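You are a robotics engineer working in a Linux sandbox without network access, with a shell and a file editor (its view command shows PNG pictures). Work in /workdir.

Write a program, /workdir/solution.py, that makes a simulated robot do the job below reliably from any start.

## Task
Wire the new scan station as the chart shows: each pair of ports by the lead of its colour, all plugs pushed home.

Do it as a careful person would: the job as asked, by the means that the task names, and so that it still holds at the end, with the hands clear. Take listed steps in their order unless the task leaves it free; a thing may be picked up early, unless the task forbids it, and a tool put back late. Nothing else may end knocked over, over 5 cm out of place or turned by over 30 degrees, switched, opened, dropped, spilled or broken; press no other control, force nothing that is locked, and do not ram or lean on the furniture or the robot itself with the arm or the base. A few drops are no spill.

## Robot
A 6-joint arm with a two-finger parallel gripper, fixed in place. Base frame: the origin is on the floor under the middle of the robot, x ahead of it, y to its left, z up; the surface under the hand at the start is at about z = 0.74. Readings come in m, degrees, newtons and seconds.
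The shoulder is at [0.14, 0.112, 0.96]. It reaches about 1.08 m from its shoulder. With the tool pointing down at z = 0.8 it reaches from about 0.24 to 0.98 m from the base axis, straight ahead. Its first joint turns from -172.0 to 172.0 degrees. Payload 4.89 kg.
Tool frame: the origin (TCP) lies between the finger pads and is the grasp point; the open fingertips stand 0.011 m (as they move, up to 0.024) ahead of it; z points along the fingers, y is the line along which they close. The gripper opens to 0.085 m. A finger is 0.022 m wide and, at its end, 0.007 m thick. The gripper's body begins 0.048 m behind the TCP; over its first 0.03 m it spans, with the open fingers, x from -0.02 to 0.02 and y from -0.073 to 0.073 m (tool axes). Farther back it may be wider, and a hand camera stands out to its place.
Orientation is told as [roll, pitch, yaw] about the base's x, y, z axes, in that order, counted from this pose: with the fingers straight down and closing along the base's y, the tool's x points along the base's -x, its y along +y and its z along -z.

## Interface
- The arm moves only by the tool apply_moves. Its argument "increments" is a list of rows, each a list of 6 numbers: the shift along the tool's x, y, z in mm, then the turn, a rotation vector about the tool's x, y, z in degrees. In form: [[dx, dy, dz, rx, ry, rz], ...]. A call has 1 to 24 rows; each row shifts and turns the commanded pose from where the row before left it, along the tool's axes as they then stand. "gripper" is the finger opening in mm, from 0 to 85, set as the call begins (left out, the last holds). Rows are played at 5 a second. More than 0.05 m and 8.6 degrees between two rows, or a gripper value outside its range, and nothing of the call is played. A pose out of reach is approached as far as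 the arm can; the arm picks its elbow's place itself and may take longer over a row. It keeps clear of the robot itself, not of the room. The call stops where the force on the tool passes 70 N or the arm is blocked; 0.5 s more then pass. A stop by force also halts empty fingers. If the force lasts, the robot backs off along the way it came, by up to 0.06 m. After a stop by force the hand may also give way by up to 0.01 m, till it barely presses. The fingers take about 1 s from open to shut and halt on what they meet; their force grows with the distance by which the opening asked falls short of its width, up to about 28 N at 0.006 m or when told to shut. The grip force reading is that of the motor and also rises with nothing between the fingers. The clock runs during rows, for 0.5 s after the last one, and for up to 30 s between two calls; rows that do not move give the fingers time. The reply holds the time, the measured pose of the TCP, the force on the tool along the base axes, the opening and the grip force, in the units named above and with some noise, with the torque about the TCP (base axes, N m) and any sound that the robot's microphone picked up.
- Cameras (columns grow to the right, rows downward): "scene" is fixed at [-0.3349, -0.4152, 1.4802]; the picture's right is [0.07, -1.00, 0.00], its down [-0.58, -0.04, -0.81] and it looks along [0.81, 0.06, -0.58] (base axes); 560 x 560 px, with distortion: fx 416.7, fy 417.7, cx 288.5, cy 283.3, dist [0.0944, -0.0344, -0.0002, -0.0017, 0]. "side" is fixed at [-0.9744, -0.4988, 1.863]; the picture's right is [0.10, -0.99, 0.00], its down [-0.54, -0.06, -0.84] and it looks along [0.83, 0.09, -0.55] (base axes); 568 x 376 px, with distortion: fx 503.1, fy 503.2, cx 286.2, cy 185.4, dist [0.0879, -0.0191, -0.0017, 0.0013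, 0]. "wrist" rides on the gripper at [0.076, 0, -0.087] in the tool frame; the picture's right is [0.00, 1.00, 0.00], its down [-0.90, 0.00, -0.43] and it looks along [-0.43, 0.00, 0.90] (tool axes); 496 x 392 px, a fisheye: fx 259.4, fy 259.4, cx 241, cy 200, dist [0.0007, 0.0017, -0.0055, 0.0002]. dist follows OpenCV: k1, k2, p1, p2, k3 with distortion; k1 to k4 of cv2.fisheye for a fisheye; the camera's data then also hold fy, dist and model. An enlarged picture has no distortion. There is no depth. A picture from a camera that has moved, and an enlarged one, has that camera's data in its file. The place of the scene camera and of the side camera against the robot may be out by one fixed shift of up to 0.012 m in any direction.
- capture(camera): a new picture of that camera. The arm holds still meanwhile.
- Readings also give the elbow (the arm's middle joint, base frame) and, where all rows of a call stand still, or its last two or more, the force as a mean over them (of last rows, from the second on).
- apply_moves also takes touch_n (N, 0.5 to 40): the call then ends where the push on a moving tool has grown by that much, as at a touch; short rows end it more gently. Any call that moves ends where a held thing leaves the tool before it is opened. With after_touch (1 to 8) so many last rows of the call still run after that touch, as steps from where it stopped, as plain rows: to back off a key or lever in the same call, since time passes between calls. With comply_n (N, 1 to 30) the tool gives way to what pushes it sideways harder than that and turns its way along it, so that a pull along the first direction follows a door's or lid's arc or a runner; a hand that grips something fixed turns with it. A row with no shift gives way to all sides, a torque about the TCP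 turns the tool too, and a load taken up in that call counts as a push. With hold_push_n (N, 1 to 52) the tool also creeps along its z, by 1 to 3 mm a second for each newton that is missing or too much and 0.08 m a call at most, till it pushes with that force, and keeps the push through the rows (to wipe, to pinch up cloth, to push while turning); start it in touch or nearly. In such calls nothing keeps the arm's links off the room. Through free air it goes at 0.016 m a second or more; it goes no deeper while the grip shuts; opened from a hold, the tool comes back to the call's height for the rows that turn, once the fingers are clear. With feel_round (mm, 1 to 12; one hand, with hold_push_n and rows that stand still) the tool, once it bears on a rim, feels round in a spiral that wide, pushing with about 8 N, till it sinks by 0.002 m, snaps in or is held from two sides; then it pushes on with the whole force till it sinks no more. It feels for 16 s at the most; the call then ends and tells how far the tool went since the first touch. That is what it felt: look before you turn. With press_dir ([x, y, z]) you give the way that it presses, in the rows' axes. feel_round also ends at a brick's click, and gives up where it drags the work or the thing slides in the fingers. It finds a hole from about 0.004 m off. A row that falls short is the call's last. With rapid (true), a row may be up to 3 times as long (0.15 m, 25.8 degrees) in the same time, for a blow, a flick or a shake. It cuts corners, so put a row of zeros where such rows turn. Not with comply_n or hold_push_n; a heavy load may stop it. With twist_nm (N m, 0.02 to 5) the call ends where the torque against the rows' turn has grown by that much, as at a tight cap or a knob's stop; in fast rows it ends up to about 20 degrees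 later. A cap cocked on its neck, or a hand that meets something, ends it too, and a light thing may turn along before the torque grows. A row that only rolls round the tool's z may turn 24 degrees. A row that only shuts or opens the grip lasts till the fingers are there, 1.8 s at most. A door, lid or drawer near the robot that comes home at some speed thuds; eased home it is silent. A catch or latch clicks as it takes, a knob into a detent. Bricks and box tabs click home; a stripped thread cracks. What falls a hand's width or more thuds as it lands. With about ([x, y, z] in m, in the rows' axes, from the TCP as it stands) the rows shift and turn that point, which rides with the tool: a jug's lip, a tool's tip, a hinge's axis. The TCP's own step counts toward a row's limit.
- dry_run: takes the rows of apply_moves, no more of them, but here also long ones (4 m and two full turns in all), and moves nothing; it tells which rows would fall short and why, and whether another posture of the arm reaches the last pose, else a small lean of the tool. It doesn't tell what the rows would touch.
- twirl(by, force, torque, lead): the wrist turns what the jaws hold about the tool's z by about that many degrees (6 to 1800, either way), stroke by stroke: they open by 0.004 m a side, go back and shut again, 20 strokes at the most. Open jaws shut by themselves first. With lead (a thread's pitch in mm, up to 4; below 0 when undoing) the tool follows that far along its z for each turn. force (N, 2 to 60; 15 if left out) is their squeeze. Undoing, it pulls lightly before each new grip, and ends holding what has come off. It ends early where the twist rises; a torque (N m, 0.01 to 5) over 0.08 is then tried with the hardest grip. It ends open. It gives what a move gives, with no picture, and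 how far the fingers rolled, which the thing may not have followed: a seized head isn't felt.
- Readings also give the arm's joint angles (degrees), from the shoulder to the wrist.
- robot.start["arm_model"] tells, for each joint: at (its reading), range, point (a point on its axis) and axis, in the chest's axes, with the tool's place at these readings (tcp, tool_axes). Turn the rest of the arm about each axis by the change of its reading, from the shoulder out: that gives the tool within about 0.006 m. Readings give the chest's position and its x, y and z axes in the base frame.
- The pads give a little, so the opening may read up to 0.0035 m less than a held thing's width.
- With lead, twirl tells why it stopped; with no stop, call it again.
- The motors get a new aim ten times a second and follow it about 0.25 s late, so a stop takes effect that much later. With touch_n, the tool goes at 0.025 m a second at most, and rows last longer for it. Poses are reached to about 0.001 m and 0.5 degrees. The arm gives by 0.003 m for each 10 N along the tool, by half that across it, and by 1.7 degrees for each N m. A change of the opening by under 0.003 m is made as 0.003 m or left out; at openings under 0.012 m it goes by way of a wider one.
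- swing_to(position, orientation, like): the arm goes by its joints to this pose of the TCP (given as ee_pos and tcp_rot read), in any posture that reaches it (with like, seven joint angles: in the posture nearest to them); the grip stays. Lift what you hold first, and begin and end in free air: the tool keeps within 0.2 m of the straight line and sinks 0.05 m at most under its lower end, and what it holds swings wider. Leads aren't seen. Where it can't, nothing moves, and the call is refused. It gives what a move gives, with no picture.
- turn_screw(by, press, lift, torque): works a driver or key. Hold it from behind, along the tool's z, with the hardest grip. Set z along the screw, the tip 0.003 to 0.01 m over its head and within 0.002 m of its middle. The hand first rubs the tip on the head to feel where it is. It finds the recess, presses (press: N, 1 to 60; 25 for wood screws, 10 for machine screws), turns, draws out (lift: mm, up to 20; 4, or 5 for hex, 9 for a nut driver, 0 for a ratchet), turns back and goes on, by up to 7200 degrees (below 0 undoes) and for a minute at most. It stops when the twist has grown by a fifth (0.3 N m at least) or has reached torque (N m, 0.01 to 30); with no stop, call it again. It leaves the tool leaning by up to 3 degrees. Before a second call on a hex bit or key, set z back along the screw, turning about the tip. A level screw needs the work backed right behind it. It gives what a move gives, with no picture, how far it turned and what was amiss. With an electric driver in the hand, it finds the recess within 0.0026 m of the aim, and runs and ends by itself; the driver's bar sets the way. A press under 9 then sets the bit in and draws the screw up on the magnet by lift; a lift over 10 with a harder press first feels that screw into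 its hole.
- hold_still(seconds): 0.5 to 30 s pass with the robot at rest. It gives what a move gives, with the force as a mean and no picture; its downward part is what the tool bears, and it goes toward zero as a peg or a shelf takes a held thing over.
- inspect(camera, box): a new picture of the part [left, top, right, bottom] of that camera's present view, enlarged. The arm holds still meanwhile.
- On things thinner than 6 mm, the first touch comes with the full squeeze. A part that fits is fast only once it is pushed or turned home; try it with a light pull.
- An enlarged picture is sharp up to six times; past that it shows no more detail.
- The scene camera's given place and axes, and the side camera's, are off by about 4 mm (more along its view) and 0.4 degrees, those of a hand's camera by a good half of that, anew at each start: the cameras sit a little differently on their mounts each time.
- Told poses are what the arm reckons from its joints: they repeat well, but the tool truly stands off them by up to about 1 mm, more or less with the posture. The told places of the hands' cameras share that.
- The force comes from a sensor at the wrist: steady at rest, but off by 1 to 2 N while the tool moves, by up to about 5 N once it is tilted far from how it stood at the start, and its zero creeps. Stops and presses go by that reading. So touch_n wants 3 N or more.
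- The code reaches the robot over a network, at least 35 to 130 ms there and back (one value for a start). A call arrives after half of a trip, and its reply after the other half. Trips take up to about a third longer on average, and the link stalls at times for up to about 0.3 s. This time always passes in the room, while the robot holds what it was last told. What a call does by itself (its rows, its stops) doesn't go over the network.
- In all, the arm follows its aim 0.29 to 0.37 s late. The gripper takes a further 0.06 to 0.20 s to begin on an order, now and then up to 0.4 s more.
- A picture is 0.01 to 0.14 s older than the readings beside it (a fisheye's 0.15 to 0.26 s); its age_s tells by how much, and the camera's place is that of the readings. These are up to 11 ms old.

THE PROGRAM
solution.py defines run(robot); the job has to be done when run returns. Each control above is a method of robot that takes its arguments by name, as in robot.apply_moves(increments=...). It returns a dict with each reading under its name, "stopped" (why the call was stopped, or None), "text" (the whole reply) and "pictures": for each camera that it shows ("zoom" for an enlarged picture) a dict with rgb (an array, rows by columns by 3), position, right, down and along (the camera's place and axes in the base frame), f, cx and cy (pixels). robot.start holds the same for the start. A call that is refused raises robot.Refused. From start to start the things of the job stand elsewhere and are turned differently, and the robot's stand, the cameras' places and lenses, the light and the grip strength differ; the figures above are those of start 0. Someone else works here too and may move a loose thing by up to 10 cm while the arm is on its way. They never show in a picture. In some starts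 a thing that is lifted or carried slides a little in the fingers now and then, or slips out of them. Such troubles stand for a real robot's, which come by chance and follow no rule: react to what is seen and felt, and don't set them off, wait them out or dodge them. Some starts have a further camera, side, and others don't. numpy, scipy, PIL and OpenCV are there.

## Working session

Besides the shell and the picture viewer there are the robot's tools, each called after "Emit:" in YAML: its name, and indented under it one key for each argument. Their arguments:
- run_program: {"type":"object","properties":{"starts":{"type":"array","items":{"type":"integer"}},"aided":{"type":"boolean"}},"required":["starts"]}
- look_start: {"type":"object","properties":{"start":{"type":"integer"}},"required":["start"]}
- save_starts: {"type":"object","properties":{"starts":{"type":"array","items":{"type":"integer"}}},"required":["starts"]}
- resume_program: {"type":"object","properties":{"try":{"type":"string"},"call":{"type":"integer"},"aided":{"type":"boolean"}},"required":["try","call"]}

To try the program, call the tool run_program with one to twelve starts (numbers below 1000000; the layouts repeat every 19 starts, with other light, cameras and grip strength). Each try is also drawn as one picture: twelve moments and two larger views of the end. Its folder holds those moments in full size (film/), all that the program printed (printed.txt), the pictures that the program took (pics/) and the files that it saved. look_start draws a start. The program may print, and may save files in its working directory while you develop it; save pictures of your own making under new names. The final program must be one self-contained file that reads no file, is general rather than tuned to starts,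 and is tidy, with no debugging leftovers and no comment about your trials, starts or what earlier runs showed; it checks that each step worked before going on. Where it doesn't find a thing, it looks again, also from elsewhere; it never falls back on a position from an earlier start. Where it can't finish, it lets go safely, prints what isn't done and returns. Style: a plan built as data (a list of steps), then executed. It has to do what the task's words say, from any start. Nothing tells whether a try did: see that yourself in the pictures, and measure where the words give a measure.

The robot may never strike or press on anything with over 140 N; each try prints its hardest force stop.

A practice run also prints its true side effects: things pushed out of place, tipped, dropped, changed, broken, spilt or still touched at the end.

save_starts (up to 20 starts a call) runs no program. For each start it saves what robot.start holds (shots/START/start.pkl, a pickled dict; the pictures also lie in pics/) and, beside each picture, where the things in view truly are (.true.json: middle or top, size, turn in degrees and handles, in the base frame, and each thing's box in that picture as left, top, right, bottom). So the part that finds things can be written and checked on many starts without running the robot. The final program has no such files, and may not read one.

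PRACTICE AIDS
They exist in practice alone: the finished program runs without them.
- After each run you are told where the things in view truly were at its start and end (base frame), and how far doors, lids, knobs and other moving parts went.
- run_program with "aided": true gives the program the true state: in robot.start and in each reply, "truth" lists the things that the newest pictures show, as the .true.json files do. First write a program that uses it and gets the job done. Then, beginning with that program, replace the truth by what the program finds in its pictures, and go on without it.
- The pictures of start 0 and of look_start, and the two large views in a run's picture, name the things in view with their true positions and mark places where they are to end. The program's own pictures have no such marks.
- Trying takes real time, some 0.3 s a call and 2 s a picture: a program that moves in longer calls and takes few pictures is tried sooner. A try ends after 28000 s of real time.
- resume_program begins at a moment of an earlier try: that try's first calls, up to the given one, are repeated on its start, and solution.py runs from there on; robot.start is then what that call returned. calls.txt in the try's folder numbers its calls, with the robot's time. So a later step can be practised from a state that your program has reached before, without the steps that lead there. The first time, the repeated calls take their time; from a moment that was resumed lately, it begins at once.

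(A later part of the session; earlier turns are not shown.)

View /workdir/tmp/a.png

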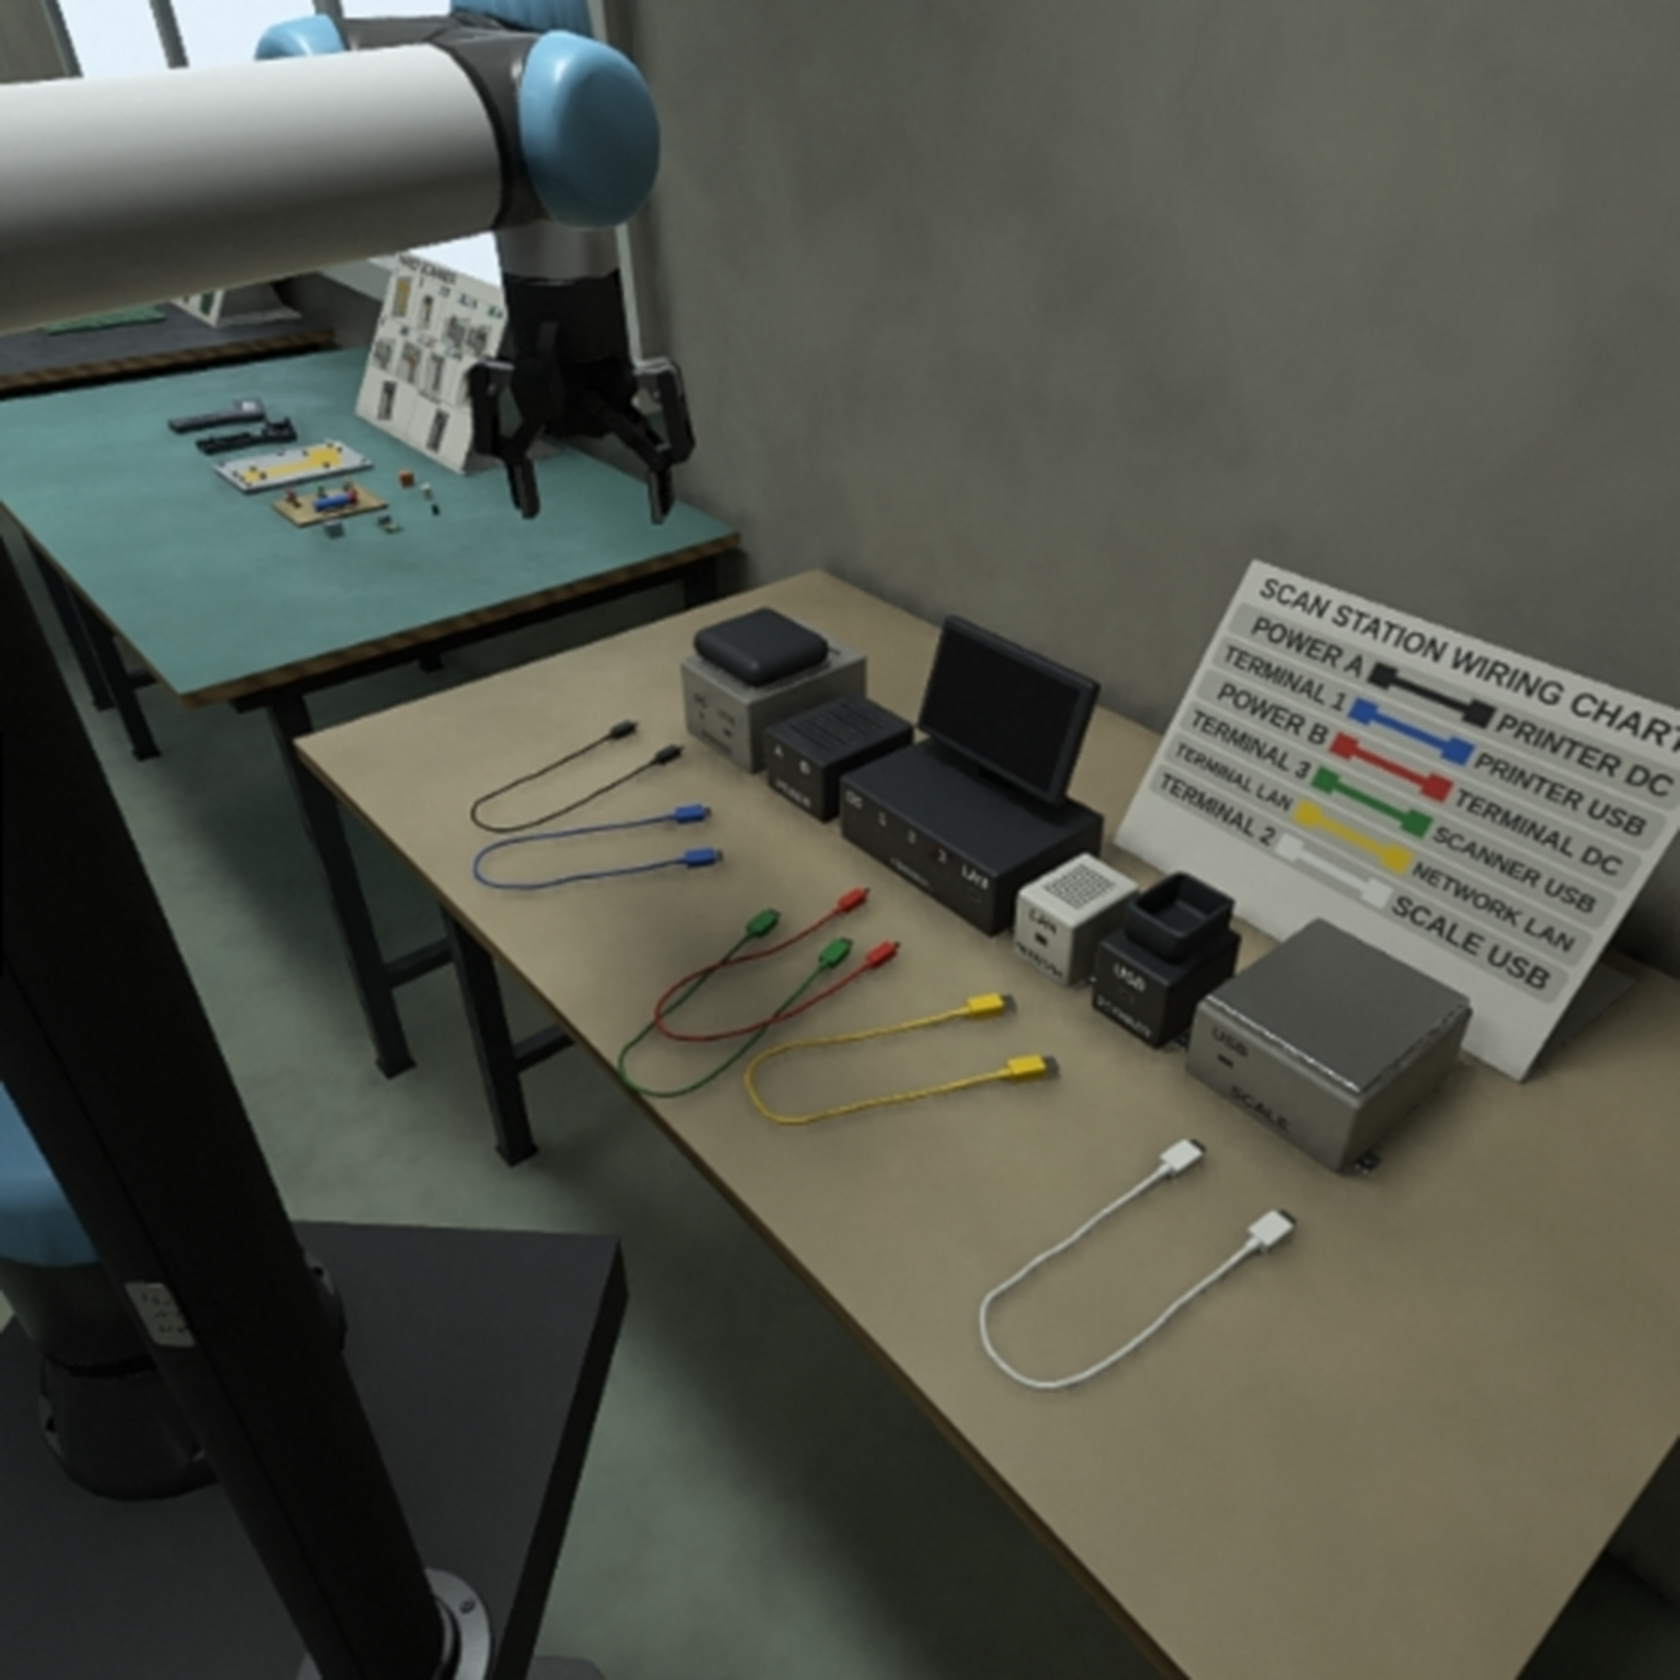

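View /workdir/tmp/scene0.png

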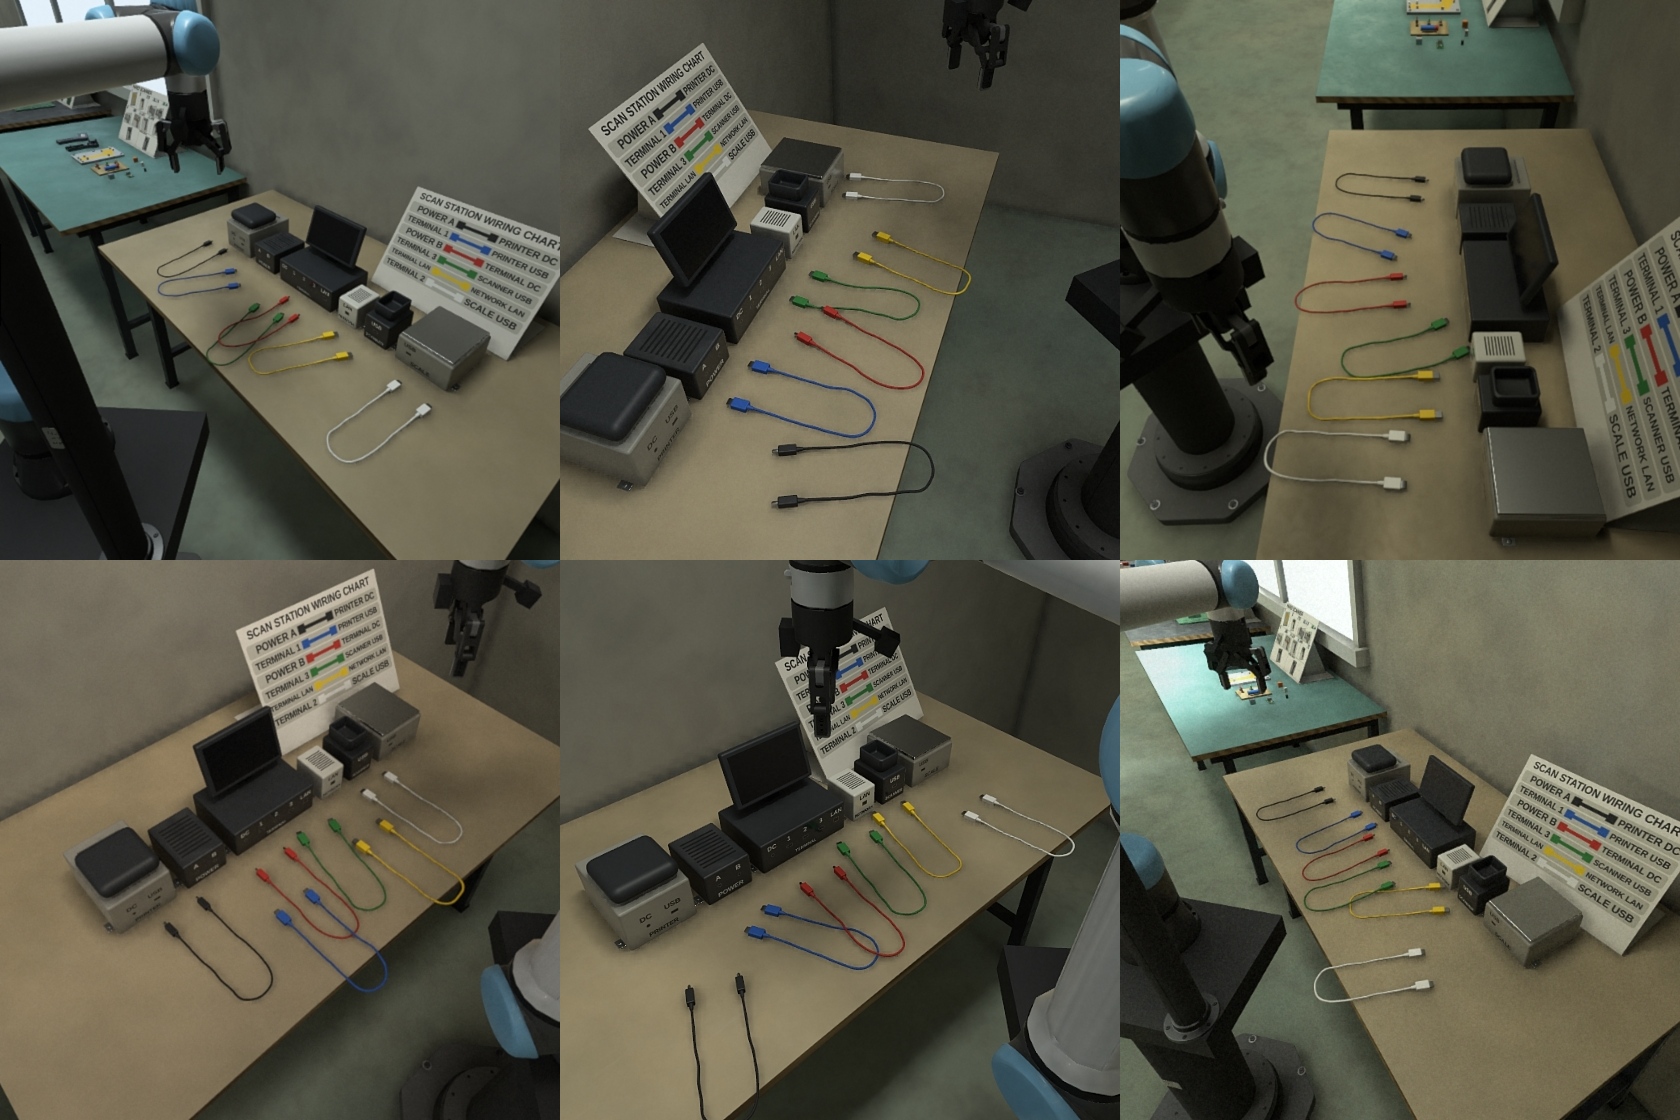

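View /workdir/tmp/wrist0.png

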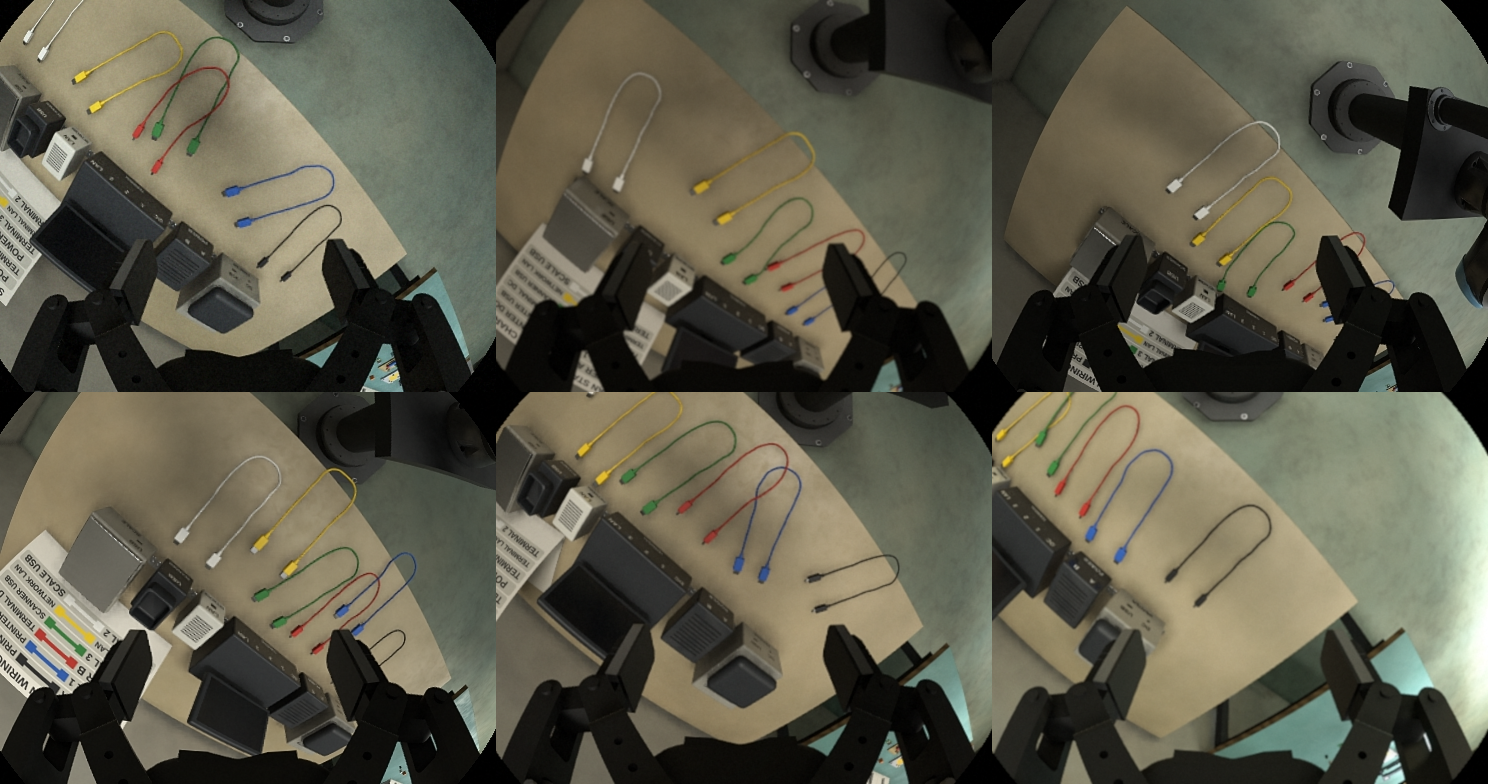

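View /workdir/tmp/scene6.png

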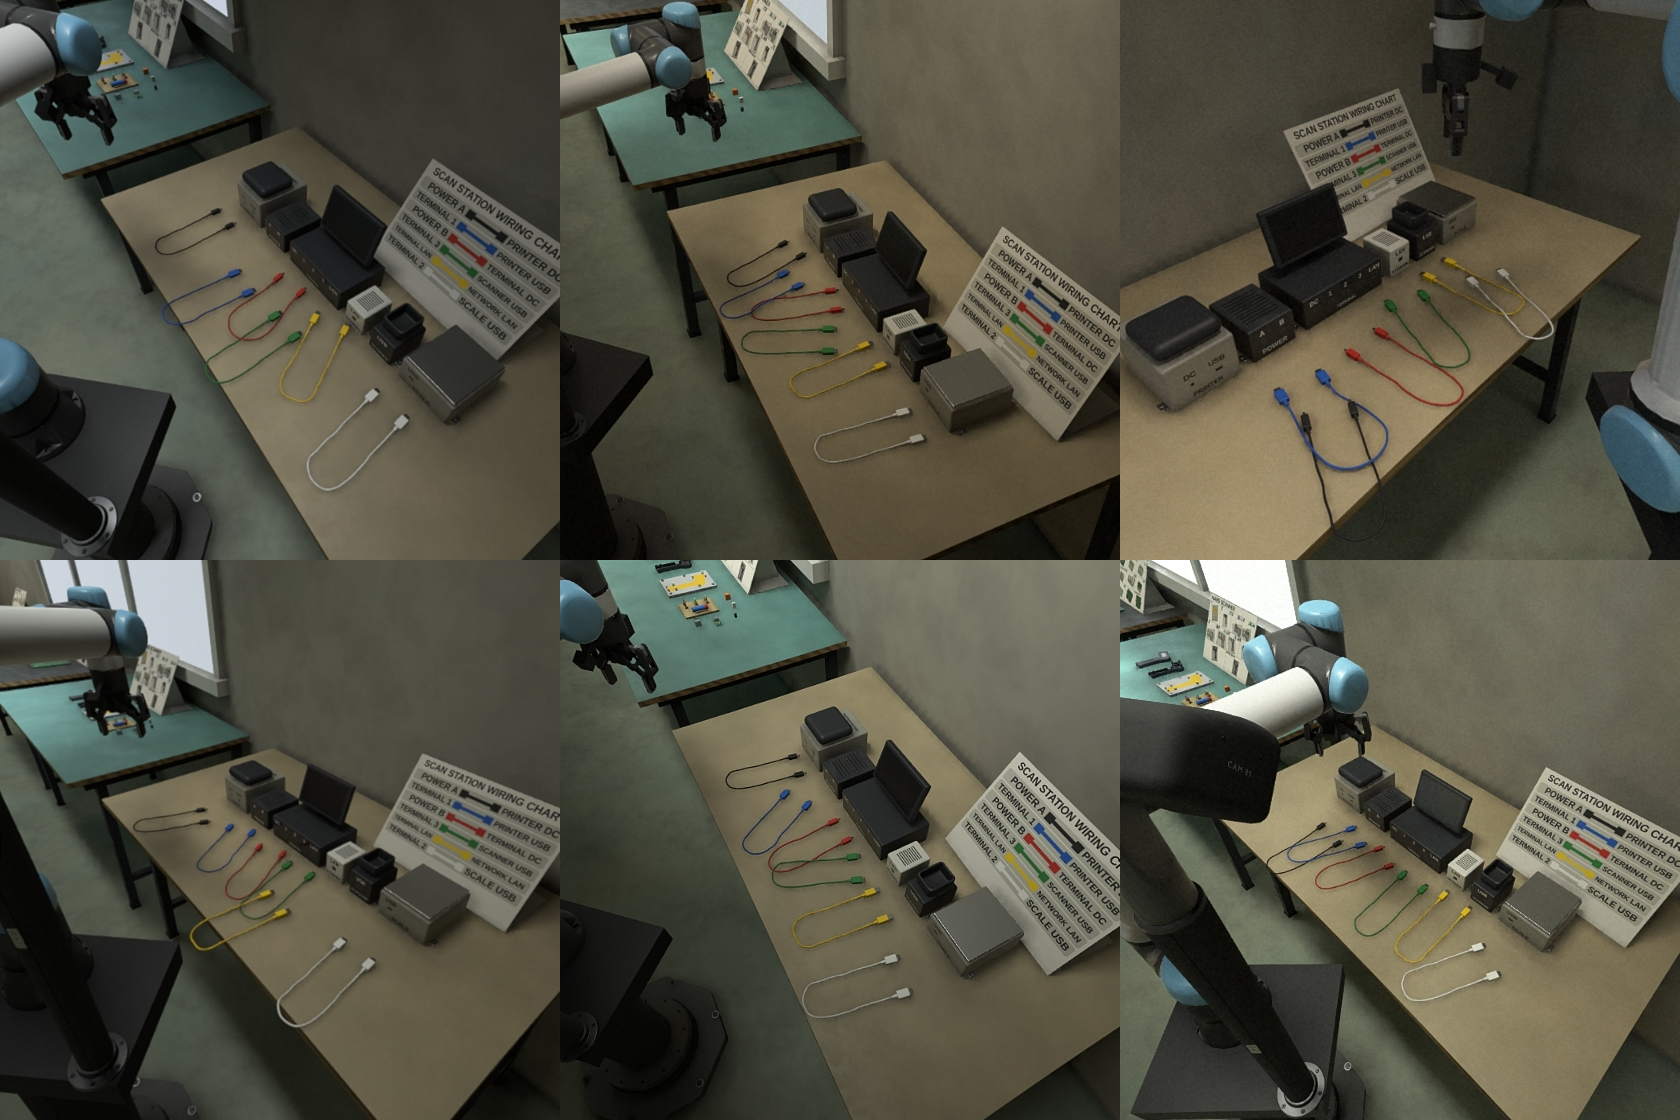

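View /workdir/tmp/scene12.png

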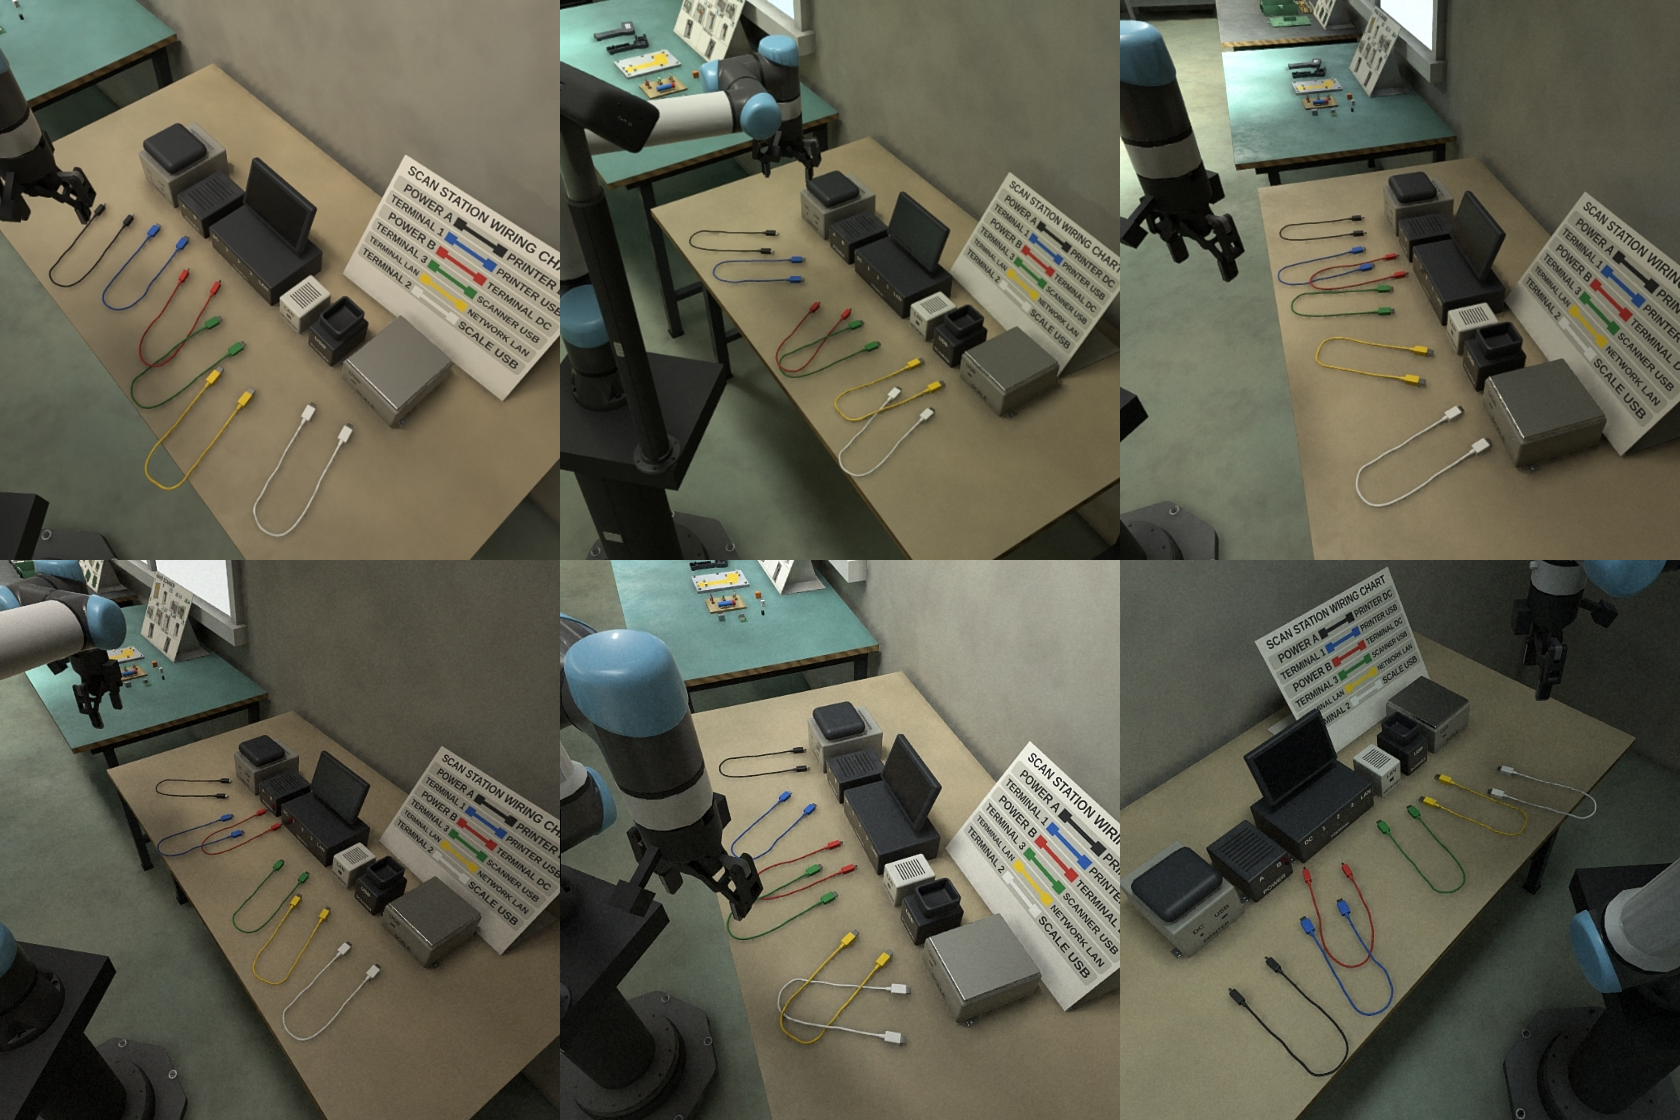

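```bash
cd /workdir; python3 -c "
import pickle,json,glob
import numpy as np
names=set()
for i in range(19):
    s=pickle.load(open(f'shots/{i}/start.pkl','rb'))
    print(i,s['ee_pos'],s['tcp_rot'],s['joint angles'],s['chest position'],s['chest axes'][0],list(s['pictures']), s['arm_model']['point'][0], s['pictures']['scene']['position'], s['pictures']['wrist']['f'])
    for f in glob.glob(f'shots/{i}/pics/*.true.json'):
        for t in json.load(open(f))['things']: names.add(t['name'])
print(names)
for i in range(19):
    d={}
    for f in glob.glob(f'shots/{i}/pics/*.true.json'):
        for t in json.load(open(f))['things']:
            if 'plug' in t['name']: d[(t['name'],tuple(t['centre']))]=t
    print(i,len(d),[(k[0][:3],k[1][:2],int(t['yaw'])) for k,t in sorted(d.items())], set(t['foot_top_z'][0] for t in d.values()))
"
```

```text
0 [0.5102, -0.1568, 1.1566] [0.0, 0.1, 0.0] [-35.5, -4.6, 0.0, 92.4, 87.8, 90.0, -35.5] [0.0, -0.0001, 0.96] [1.0, -0.0002, 0.0] ['scene', 'wrist', 'side'] [0.06, 0.0, 0.0] [-0.3349 -0.4152  1.4802] 259.4
1 [0.2859, -0.4596, 1.1157] [-0.1, 0.0, 0.0] [-79.0, 0.4, 0.0, 93.6, 94.1, 90.0, -79.0] [-0.0, -0.0, 0.9599] [1.0, 0.0, 0.0] ['scene', 'wrist', 'side'] [0.06, 0.0, 0.0] [0.8748 0.3208 1.5364] 259.4
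2 [-0.0122, -0.5808, 1.126] [0.0, 0.0, 0.0] [-110.3, 10.6, 0.0, 80.9, 91.4, 90.0, -110.3] [-0.0003, -0.0001, 0.9599] [1.0, -0.0002, 0.0] ['scene', 'wrist', 'side'] [0.06, 0.0, 0.0] [-0.1269 -0.95    1.597 ] 259.4
3 [0.2965, -0.4849, 1.1497] [0.0, 0.0, -0.1] [-78.3, 4.1, 0.0, 84.7, 88.9, 90.0, -78.3] [0.0001, 0.0, 0.9601] [1.0, -0.0002, 0.0] ['scene', 'wrist', 'side'] [0.06, 0.0, 0.0] [0.5083 0.3355 1.6747] 259.4
4 [0.4603, -0.3196, 1.1623] [0.0, 0.0, 0.0] [-53.8, 0.4, 0.0, 86.8, 87.2, 90.0, -53.7] [0.0001, 0.0, 0.96] [1.0, -0.0002, 0.0] ['scene', 'wrist', 'side'] [0.06, 0.0, 0.0] [0.4088 0.3943 1.5629] 259.4
5 [0.5607, 0.0047, 1.1393] [0.0, 0.0, 0.0] [-15.0, -1.3, 0.0, 91.8, 90.6, 90.0, -15.0] [0.0001, -0.0001, 0.96] [1.0, 0.0, 0.0] ['scene', 'wrist', 'side'] [0.06, 0.0, 0.0] [-0.3992 -0.6277  1.5504] 259.4
6 [0.5595, 0.0438, 1.1171] [0.0, -0.1, 0.0] [-10.5, -1.2, 0.0, 94.9, 93.9, 90.0, -10.5] [0.0002, 0.0002, 0.96] [1.0, 0.0, 0.0] ['scene', 'wrist', 'side'] [0.06, 0.0, 0.0] [-0.2001 -0.5232  1.6464] 259.4
7 [0.5533, -0.1837, 1.1748] [0.0, -0.1, -0.1] [-35.2, 2.5, 0.0, 82.8, 85.4, 89.9, -35.1] [-0.0001, -0.0001, 0.9601] [1.0, -0.0002, 0.0] ['scene', 'wrist', 'side'] [0.06, 0.0, 0.0] [-0.8834 -1.0967  2.053 ] 259.4
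8 [0.3869, -0.456, 1.1174] [0.0, 0.0, 0.0] [-68.2, 7.2, 0.0, 86.0, 93.3, 90.0, -68.2] [-0.0001, -0.0, 0.9599] [1.0, 0.0, 0.0] ['scene', 'wrist', 'side'] [0.06, 0.0, 0.0] [0.5013 0.4283 1.4665] 259.4
9 [0.5605, 0.0124, 1.0967] [0.0, -0.1, -0.1] [-14.1, -1.0, 0.0, 97.7, 96.8, 89.9, -14.0] [0.0001, -0.0, 0.9601] [1.0, 0.0, 0.0] ['scene', 'wrist', 'side'] [0.06, 0.0, 0.0] [-0.3957 -0.5195  1.4857] 259.4
10 [0.5459, -0.0517, 1.1454] [0.0, 0.0, 0.0] [-22.0, -3.0, 0.0, 92.6, 89.6, 90.0, -22.0] [0.0, 0.0, 0.9603] [1.0, 0.0, 0.0] ['scene', 'wrist', 'side'] [0.06, 0.0, 0.0] [-0.128  -0.7384  1.7512] 259.4
11 [0.5188, -0.2096, 1.1484] [0.0, 0.1, 0.0] [-39.9, -0.7, 0.0, 89.9, 89.2, 90.1, -39.9] [0.0, -0.0, 0.96] [1.0, -0.0002, 0.0] ['scene', 'wrist', 'side'] [0.06, 0.0, 0.0] [-0.3032 -0.3781  1.7051] 259.4
12 [0.5078, -0.2473, 1.1117] [-0.1, 0.1, -0.1] [-44.0, 0.4, 0.0, 94.2, 94.6, 90.1, -44.0] [0.0001, -0.0002, 0.96] [1.0, -0.0002, 0.0] ['scene', 'wrist', 'side'] [0.06, 0.0, 0.0] [-0.0476 -0.6472  1.7917] 259.4
13 [0.4542, -0.2964, 1.1148] [0.0, 0.1, 0.0] [-52.7, -2.2, 0.0, 96.2, 94.0, 90.0, -52.7] [-0.0001, 0.0001, 0.96] [1.0, -0.0002, 0.0] ['scene', 'wrist', 'side'] [0.06, 0.0, 0.0] [-0.8863 -0.7277  2.0287] 259.4
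14 [0.2538, -0.3849, 1.0917] [0.0, 0.0, 0.0] [-81.4, -10.8, 0.0, 107.3, 96.4, 90.0, -81.4] [-0.0001, 0.0001, 0.9601] [1.0, 0.0, 0.0] ['scene', 'wrist', 'side'] [0.06, 0.0, 0.0] [-0.1034 -0.9017  1.521 ] 259.4
15 [0.0342, 0.5591, 1.1057] [0.0, 0.0, 0.0] [78.8, 7.2, 0.0, 87.8, 95.0, 90.0, 78.8] [0.0001, -0.0003, 0.96] [1.0, 0.0, 0.0] ['scene', 'wrist', 'side'] [0.06, 0.0, 0.0] [ 0.6321 -0.2749  1.6085] 259.4
16 [0.0292, -0.5011, 1.1582] [0.0, 0.1, 0.0] [-109.0, -1.1, 0.0, 88.9, 87.8, 90.0, -109.0] [0.0001, 0.0001, 0.9599] [1.0, -0.0002, 0.0] ['scene', 'wrist', 'side'] [0.06, 0.0, 0.0] [-0.2241 -0.8081  1.6449] 259.4
17 [0.272, -0.3655, 1.1402] [0.0, 0.0, 0.0] [-78.4, -12.4, 0.0, 101.3, 89.0, 90.0, -78.4] [0.0001, -0.0, 0.96] [1.0, 0.0, 0.0] ['scene', 'wrist', 'side'] [0.06, 0.0, 0.0] [0.5384 0.3816 1.6942] 259.4
18 [0.1487, -0.5552, 1.1641] [0.0, -0.1, -0.1] [-94.7, 7.4, 0.0, 79.0, 86.4, 89.9, -94.7] [-0.0001, -0.0001, 0.96] [1.0, -0.0002, 0.0] ['scene', 'wrist', 'side'] [0.06, 0.0, 0.0] [0.6333 0.1282 1.6891] 259.4
{'green lead', 'black lead', 'white lead', 'blue lead', 'green plug', 'yellow plug', 'yellow lead', 'black plug', 'blue plug', 'red plug', 'red lead'}
0 10 [('bla', (0.841, -0.103), -128), ('bla', (0.89, -0.04), -128), ('blu', (0.65, -0.173), -162), ('blu', (0.726, -0.149), -162), ('gre', (0.514, -0.321), -118), ('gre', (0.551, -0.25), -119), ('red', (0.514, -0.364), -130), ('red', (0.591, -0.331), -129), ('yel', (0.382, -0.491), -162), ('yel', (0.453, -0.458), -159)] {0.74}
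1 10 [('bla', (0.768, -0.142), -110), ('bla', (0.796, -0.067), -110), ('blu', (0.753, -0.31), -134), ('blu', (0.808, -0.252), -134), ('gre', (0.57, -0.476), -141), ('gre', (0.632, -0.426), -141), ('red', (0.591, -0.375), -151), ('red', (0.661, -0.336), -151), ('yel', (0.397, -0.528), -148), ('yel', (0.465, -0.485), -148)] {0.74}
2 10 [('bla', (0.653, -0.221), -145), ('bla', (0.719, -0.174), -145), ('blu', (0.463, -0.315), -160), ('blu', (0.538, -0.288), -160), ('gre', (0.376, -0.61), -106), ('gre', (0.398, -0.533), -106), ('red', (0.379, -0.44), -130), ('red', (0.43, -0.379), -130), ('yel', (0.235, -0.657), -134), ('yel', (0.291, -0.6), -134)] {0.74}
3 10 [('bla', (0.719, -0.222), -130), ('bla', (0.771, -0.161), -130), ('blu', (0.504, -0.254), -135), ('blu', (0.558, -0.201), -132), ('gre', (0.462, -0.441), -148), ('gre', (0.53, -0.398), -148), ('red', (0.555, -0.356), -133), ('red', (0.609, -0.298), -133), ('yel', (0.35, -0.447), -131), ('yel', (0.403, -0.386), -131)] {0.74}
4 10 [('bla', (0.595, -0.154), -161), ('bla', (0.671, -0.127), -161), ('blu', (0.565, -0.317), -105), ('blu', (0.586, -0.264), -107), ('gre', (0.373, -0.536), -149), ('gre', (0.441, -0.495), -149), ('red', (0.445, -0.422), -142), ('red', (0.507, -0.374), -138), ('yel', (0.301, -0.639), -148), ('yel', (0.369, -0.597), -148)] {0.74}
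5 10 [('bla', (0.678, -0.12), -135), ('bla', (0.734, -0.063), -135), ('blu', (0.581, -0.288), -129), ('blu', (0.631, -0.226), -129), ('gre', (0.352, -0.402), -132), ('gre', (0.428, -0.371), -138), ('red', (0.475, -0.356), -133), ('red', (0.53, -0.297), -133), ('yel', (0.301, -0.547), -163), ('yel', (0.378, -0.523), -163)] {0.74}
6 10 [('bla', (0.73, -0.178), -132), ('bla', (0.784, -0.118), -132), ('blu', (0.491, -0.293), -138), ('blu', (0.55, -0.239), -138), ('gre', (0.377, -0.437), -131), ('gre', (0.429, -0.377), -131), ('red', (0.516, -0.431), -120), ('red', (0.556, -0.362), -120), ('yel', (0.418, -0.556), -106), ('yel', (0.44, -0.479), -106)] {0.74}
7 10 [('bla', (0.703, -0.368), -117), ('bla', (0.739, -0.297), -117), ('blu', (0.575, -0.413), -121), ('blu', (0.609, -0.353), -117), ('gre', (0.371, -0.582), -159), ('gre', (0.445, -0.553), -159), ('red', (0.52, -0.546), -148), ('red', (0.587, -0.504), -148), ('yel', (0.364, -0.722), -131), ('yel', (0.416, -0.661), -131)] {0.74}
8 10 [('bla', (0.569, -0.2), -163), ('bla', (0.646, -0.177), -163), ('blu', (0.626, -0.279), -148), ('blu', (0.694, -0.238), -148), ('gre', (0.424, -0.513), -156), ('gre', (0.498, -0.481), -156), ('red', (0.519, -0.393), -133), ('red', (0.573, -0.335), -133), ('yel', (0.353, -0.637), -134), ('yel', (0.408, -0.579), -134)] {0.74}
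9 10 [('bla', (0.703, -0.11), -157), ('bla', (0.776, -0.078), -157), ('blu', (0.66, -0.276), -106), ('blu', (0.682, -0.199), -106), ('gre', (0.47, -0.474), -121), ('gre', (0.512, -0.406), -121), ('red', (0.559, -0.387), -109), ('red', (0.585, -0.312), -109), ('yel', (0.318, -0.416), -142), ('yel', (0.382, -0.366), -143)] {0.74}
10 10 [('bla', (0.746, -0.321), -145), ('bla', (0.812, -0.276), -145), ('blu', (0.636, -0.385), -106), ('blu', (0.657, -0.307), -106), ('gre', (0.437, -0.595), -158), ('gre', (0.502, -0.563), -155), ('red', (0.549, -0.533), -132), ('red', (0.601, -0.478), -133), ('yel', (0.348, -0.688), -142), ('yel', (0.411, -0.64), -142)] {0.74}
11 10 [('bla', (0.597, -0.141), -139), ('bla', (0.676, -0.078), -131), ('blu', (0.593, -0.214), -156), ('blu', (0.666, -0.176), -153), ('gre', (0.419, -0.411), -130), ('gre', (0.471, -0.349), -130), ('red', (0.506, -0.31), -153), ('red', (0.577, -0.274), -153), ('yel', (0.343, -0.529), -132), ('yel', (0.397, -0.47), -132)] {0.74}
12 10 [('bla', (0.797, -0.205), -110), ('bla', (0.825, -0.13), -110), ('blu', (0.739, -0.344), -114), ('blu', (0.771, -0.271), -114), ('gre', (0.475, -0.504), -137), ('gre', (0.533, -0.446), -140), ('red', (0.621, -0.44), -109), ('red', (0.648, -0.365), -108), ('yel', (0.369, -0.537), -121), ('yel', (0.41, -0.469), -121)] {0.74}
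13 10 [('bla', (0.621, -0.165), -172), ('bla', (0.701, -0.155), -172), ('blu', (0.527, -0.274), -167), ('blu', (0.605, -0.255), -167), ('gre', (0.335, -0.513), -138), ('gre', (0.396, -0.46), -136), ('red', (0.427, -0.431), -110), ('red', (0.435, -0.349), -111), ('yel', (0.242, -0.674), -138), ('yel', (0.3, -0.62), -137)] {0.74}
14 10 [('bla', (0.842, -0.244), -144), ('bla', (0.907, -0.197), -144), ('blu', (0.721, -0.343), -130), ('blu', (0.774, -0.283), -132), ('gre', (0.6, -0.467), -149), ('gre', (0.668, -0.426), -149), ('red', (0.732, -0.435), -134), ('red', (0.788, -0.378), -135), ('yel', (0.45, -0.618), -166), ('yel', (0.528, -0.599), -166)] {0.74}
15 10 [('bla', (0.191, 0.828), -82), ('bla', (0.202, 0.749), -82), ('blu', (0.248, 0.653), -51), ('blu', (0.298, 0.59), -51), ('gre', (0.443, 0.494), -22), ('gre', (0.517, 0.463), -22), ('red', (0.347, 0.697), -44), ('red', (0.404, 0.641), -44), ('yel', (0.512, 0.382), -18), ('yel', (0.588, 0.357), -18)] {0.74}
16 10 [('bla', (0.694, -0.246), -146), ('bla', (0.761, -0.201), -146), ('blu', (0.565, -0.335), -101), ('blu', (0.581, -0.257), -101), ('gre', (0.34, -0.494), -122), ('gre', (0.395, -0.43), -121), ('red', (0.43, -0.502), -130), ('red', (0.483, -0.442), -131), ('yel', (0.252, -0.657), -106), ('yel', (0.266, -0.577), -109)] {0.74}
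17 10 [('bla', (0.748, -0.083), -136), ('bla', (0.806, -0.028), -136), ('blu', (0.621, -0.193), -157), ('blu', (0.689, -0.158), -152), ('gre', (0.462, -0.431), -151), ('gre', (0.531, -0.392), -151), ('red', (0.613, -0.282), -155), ('red', (0.695, -0.275), -165), ('yel', (0.381, -0.525), -123), ('yel', (0.425, -0.458), -123)] {0.74}
18 10 [('bla', (0.64, -0.314), -155), ('bla', (0.713, -0.28), -155), ('blu', (0.552, -0.427), -133), ('blu', (0.606, -0.368), -133), ('gre', (0.447, -0.587), -130), ('gre', (0.505, -0.533), -135), ('red', (0.57, -0.592), -102), ('red', (0.584, -0.513), -102), ('yel', (0.352, -0.759), -126), ('yel', (0.399, -0.694), -126)] {0.74}
```

```bash
cd /workdir; cat > geo.py <<'EOF'
import numpy as np, cv2, pickle, json
from PIL import Image
def axes(p): return np.array([p['right'],p['down'],p['along']],float)
def project(p,X):
    X=np.asarray(X,float); c=(X-np.asarray(p['position']))@axes(p).T
    x,y,z=c[...,0],c[...,1],c[...,2]
    m=p.get('model'); fy=p.get('fy',p['f'])
    if m=='fisheye':
        r=np.hypot(x,y)+1e-12; t=np.arctan2(r,z); k=p['dist']; t2=t*t
        td=t*(1+t2*(k[0]+t2*(k[1]+t2*(k[2]+t2*k[3]))))
        a,b=td*x/r,td*y/r
    else:
        z=np.where(z>1e-6,z,1e-6); a,b=x/z,y/z
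        if m=='radial':
            k1,k2,p1,p2,k3=p['dist']; r2=a*a+b*b; s=1+r2*(k1+r2*(k2+r2*k3)); s=np.where(r2>2,1e3,s)
            a,b=a*s+2*p1*a*b+p2*(r2+2*a*a), b*s+p1*(r2+2*b*b)+2*p2*a*b
    return np.stack([p['f']*a+p['cx'],fy*b+p['cy']],-1)
def warp(p,o,u,v,nu,nv):
    i,j=np.meshgrid(np.arange(nu),np.arange(nv))
    X=np.asarray(o)+i[...,None]*np.asarray(u)+j[...,None]*np.asarray(v)
    q=project(p,X).astype(np.float32)
    return cv2.remap(p['rgb'],q[...,0],q[...,1],cv2.INTER_CUBIC)
def load(path):
    p=json.load(open(path[:-4]+'.json')); p['rgb']=np.array(Image.open(path).convert('RGB')); return p
EOF
python3 -c "
from geo import *
s=pickle.load(open('shots/0/start.pkl','rb'))
ims=[warp(s['pictures'][c],[1.15,0.25,0.74],[0,-.0015,0],[-.0015,0,0],800,760) for c in ['scene','wrist']]
Image.fromarray(np.hstack(ims)).save('tmp/a.png')
"
```

```text
(no output)
```

View /workdir/tmp/a.png

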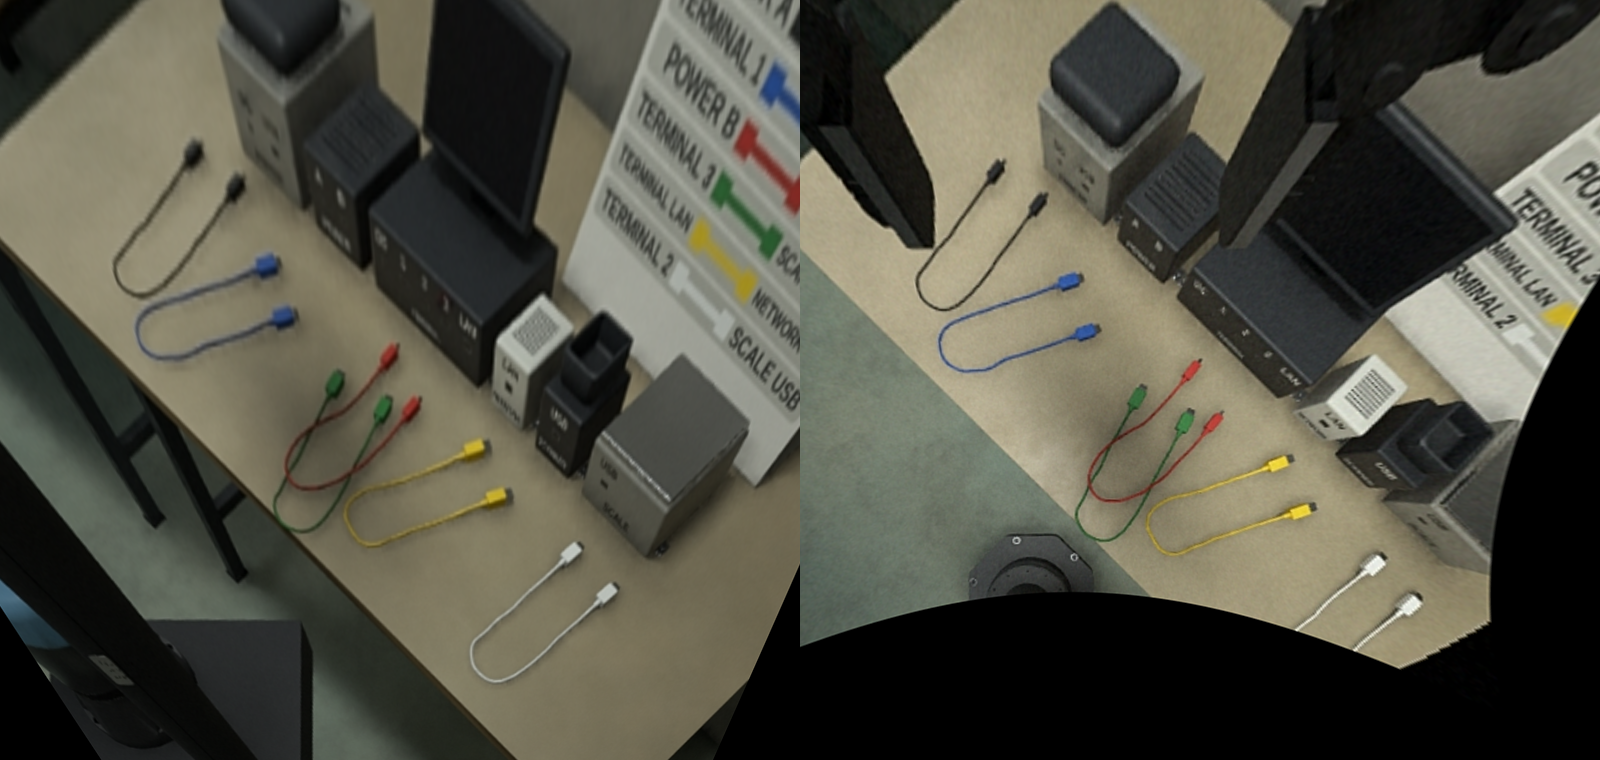

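```bash
cd /workdir; cat > base.py <<'EOF'
import numpy as np, cv2
from scipy.spatial.transform import Rotation as Rot
R0=np.diag([-1.,1.,-1.])
def pose_of(r):
    return np.array(r['ee_pos'],float), Rot.from_euler('xyz',r['tcp_rot'],degrees=True).as_matrix()@R0
def orient(yaw,tilt):
    return Rot.from_euler('xyz',[0,-tilt,yaw],degrees=True).as_matrix()@R0
class Arm:
    def __init__(s,robot):
        s.robot=robot; s.r=robot.start; s.p,s.R=pose_of(s.r)
    def go(s,p,R=None,step=0.045,turn=8.0,**kw):
        R=s.R if R is None else R
        p=np.asarray(p,float)
        rv=Rot.from_matrix(s.R.T@R).as_rotvec()
        n=max(1,int(np.ceil(max(np.linalg.norm(p-s.p)/step,np.degrees(np.linalg.norm(rv))/turn))))
        d=(p-s.p)/n; dR=Rot.from_rotvec(rv/n).as_matrix()
        rows=[];Rc=s.R
        for i in range(n):
            rows.append([*(Rc.T@d*1000),*np.degrees(rv/n)]); Rc=Rc@dR
        for i in range(0,n,24):
            s.r=s.robot.apply_moves(increments=[[float(v) for v in r] for r in rows[i:i+24]],**kw)
        s.p,s.R=p,R
        mp,mR=pose_of(s.r)
        print('go',np.round(p,4),'err',np.round((mp-p)*1000,1),np.round(np.degrees(Rot.from_matrix(mR@R.T).as_rotvec()),2),s.r['stopped'],s.r['ft_force'],list(s.r['pictures']) if 'pictures' in s.r else None)
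        return s.r
EOF
cat base.py > solution.py; cat >> solution.py <<'EOF'
def run(robot):
    a=Arm(robot)
    o=np.array([0.94,-0.1175,0.74]); yaw=-45.7
    f=np.array([np.cos(np.radians(yaw)),np.sin(np.radians(yaw)),0]); rt=np.array([f[1],-f[0],0]); up=np.array([0,0,1.])
    r=a.go(o+rt*0.43-f*0.15+up*0.35,orient(yaw,15))
    print(r['text'])
    r=robot.capture(camera='wrist'); print(r['text'])
    r=robot.inspect(camera='wrist',box=[150,100,350,260]); print(r['text']); print({k:(v if k!='rgb' else v.shape) for k,v in r['pictures']['zoom'].items()})
    for s in [0.07,0.2,0.33,0.43,0.56,0.65,0.76]:
        a.go(o+rt*s-f*0.07+up*0.10,orient(yaw,35))
        robot.capture(camera='wrist')
        robot.inspect(camera='wrist',box=[141,60,341,220])
    robot.capture(camera='scene')
    robot.inspect(camera='scene',box=[300,250,560,460])
    # plugs
    for p,y in [((0.382,-0.491),-72),((0.514,-0.321),-28),((0.514,-0.364),-40)]:
        a.go([p[0],p[1],0.80],orient(y,0))
        robot.capture(camera='wrist')
        robot.inspect(camera='wrist',box=[181,120,301,240])
    a.go([0.5,-0.3,0.95],orient(yaw,0))
EOF
```

```text
(no output)
```

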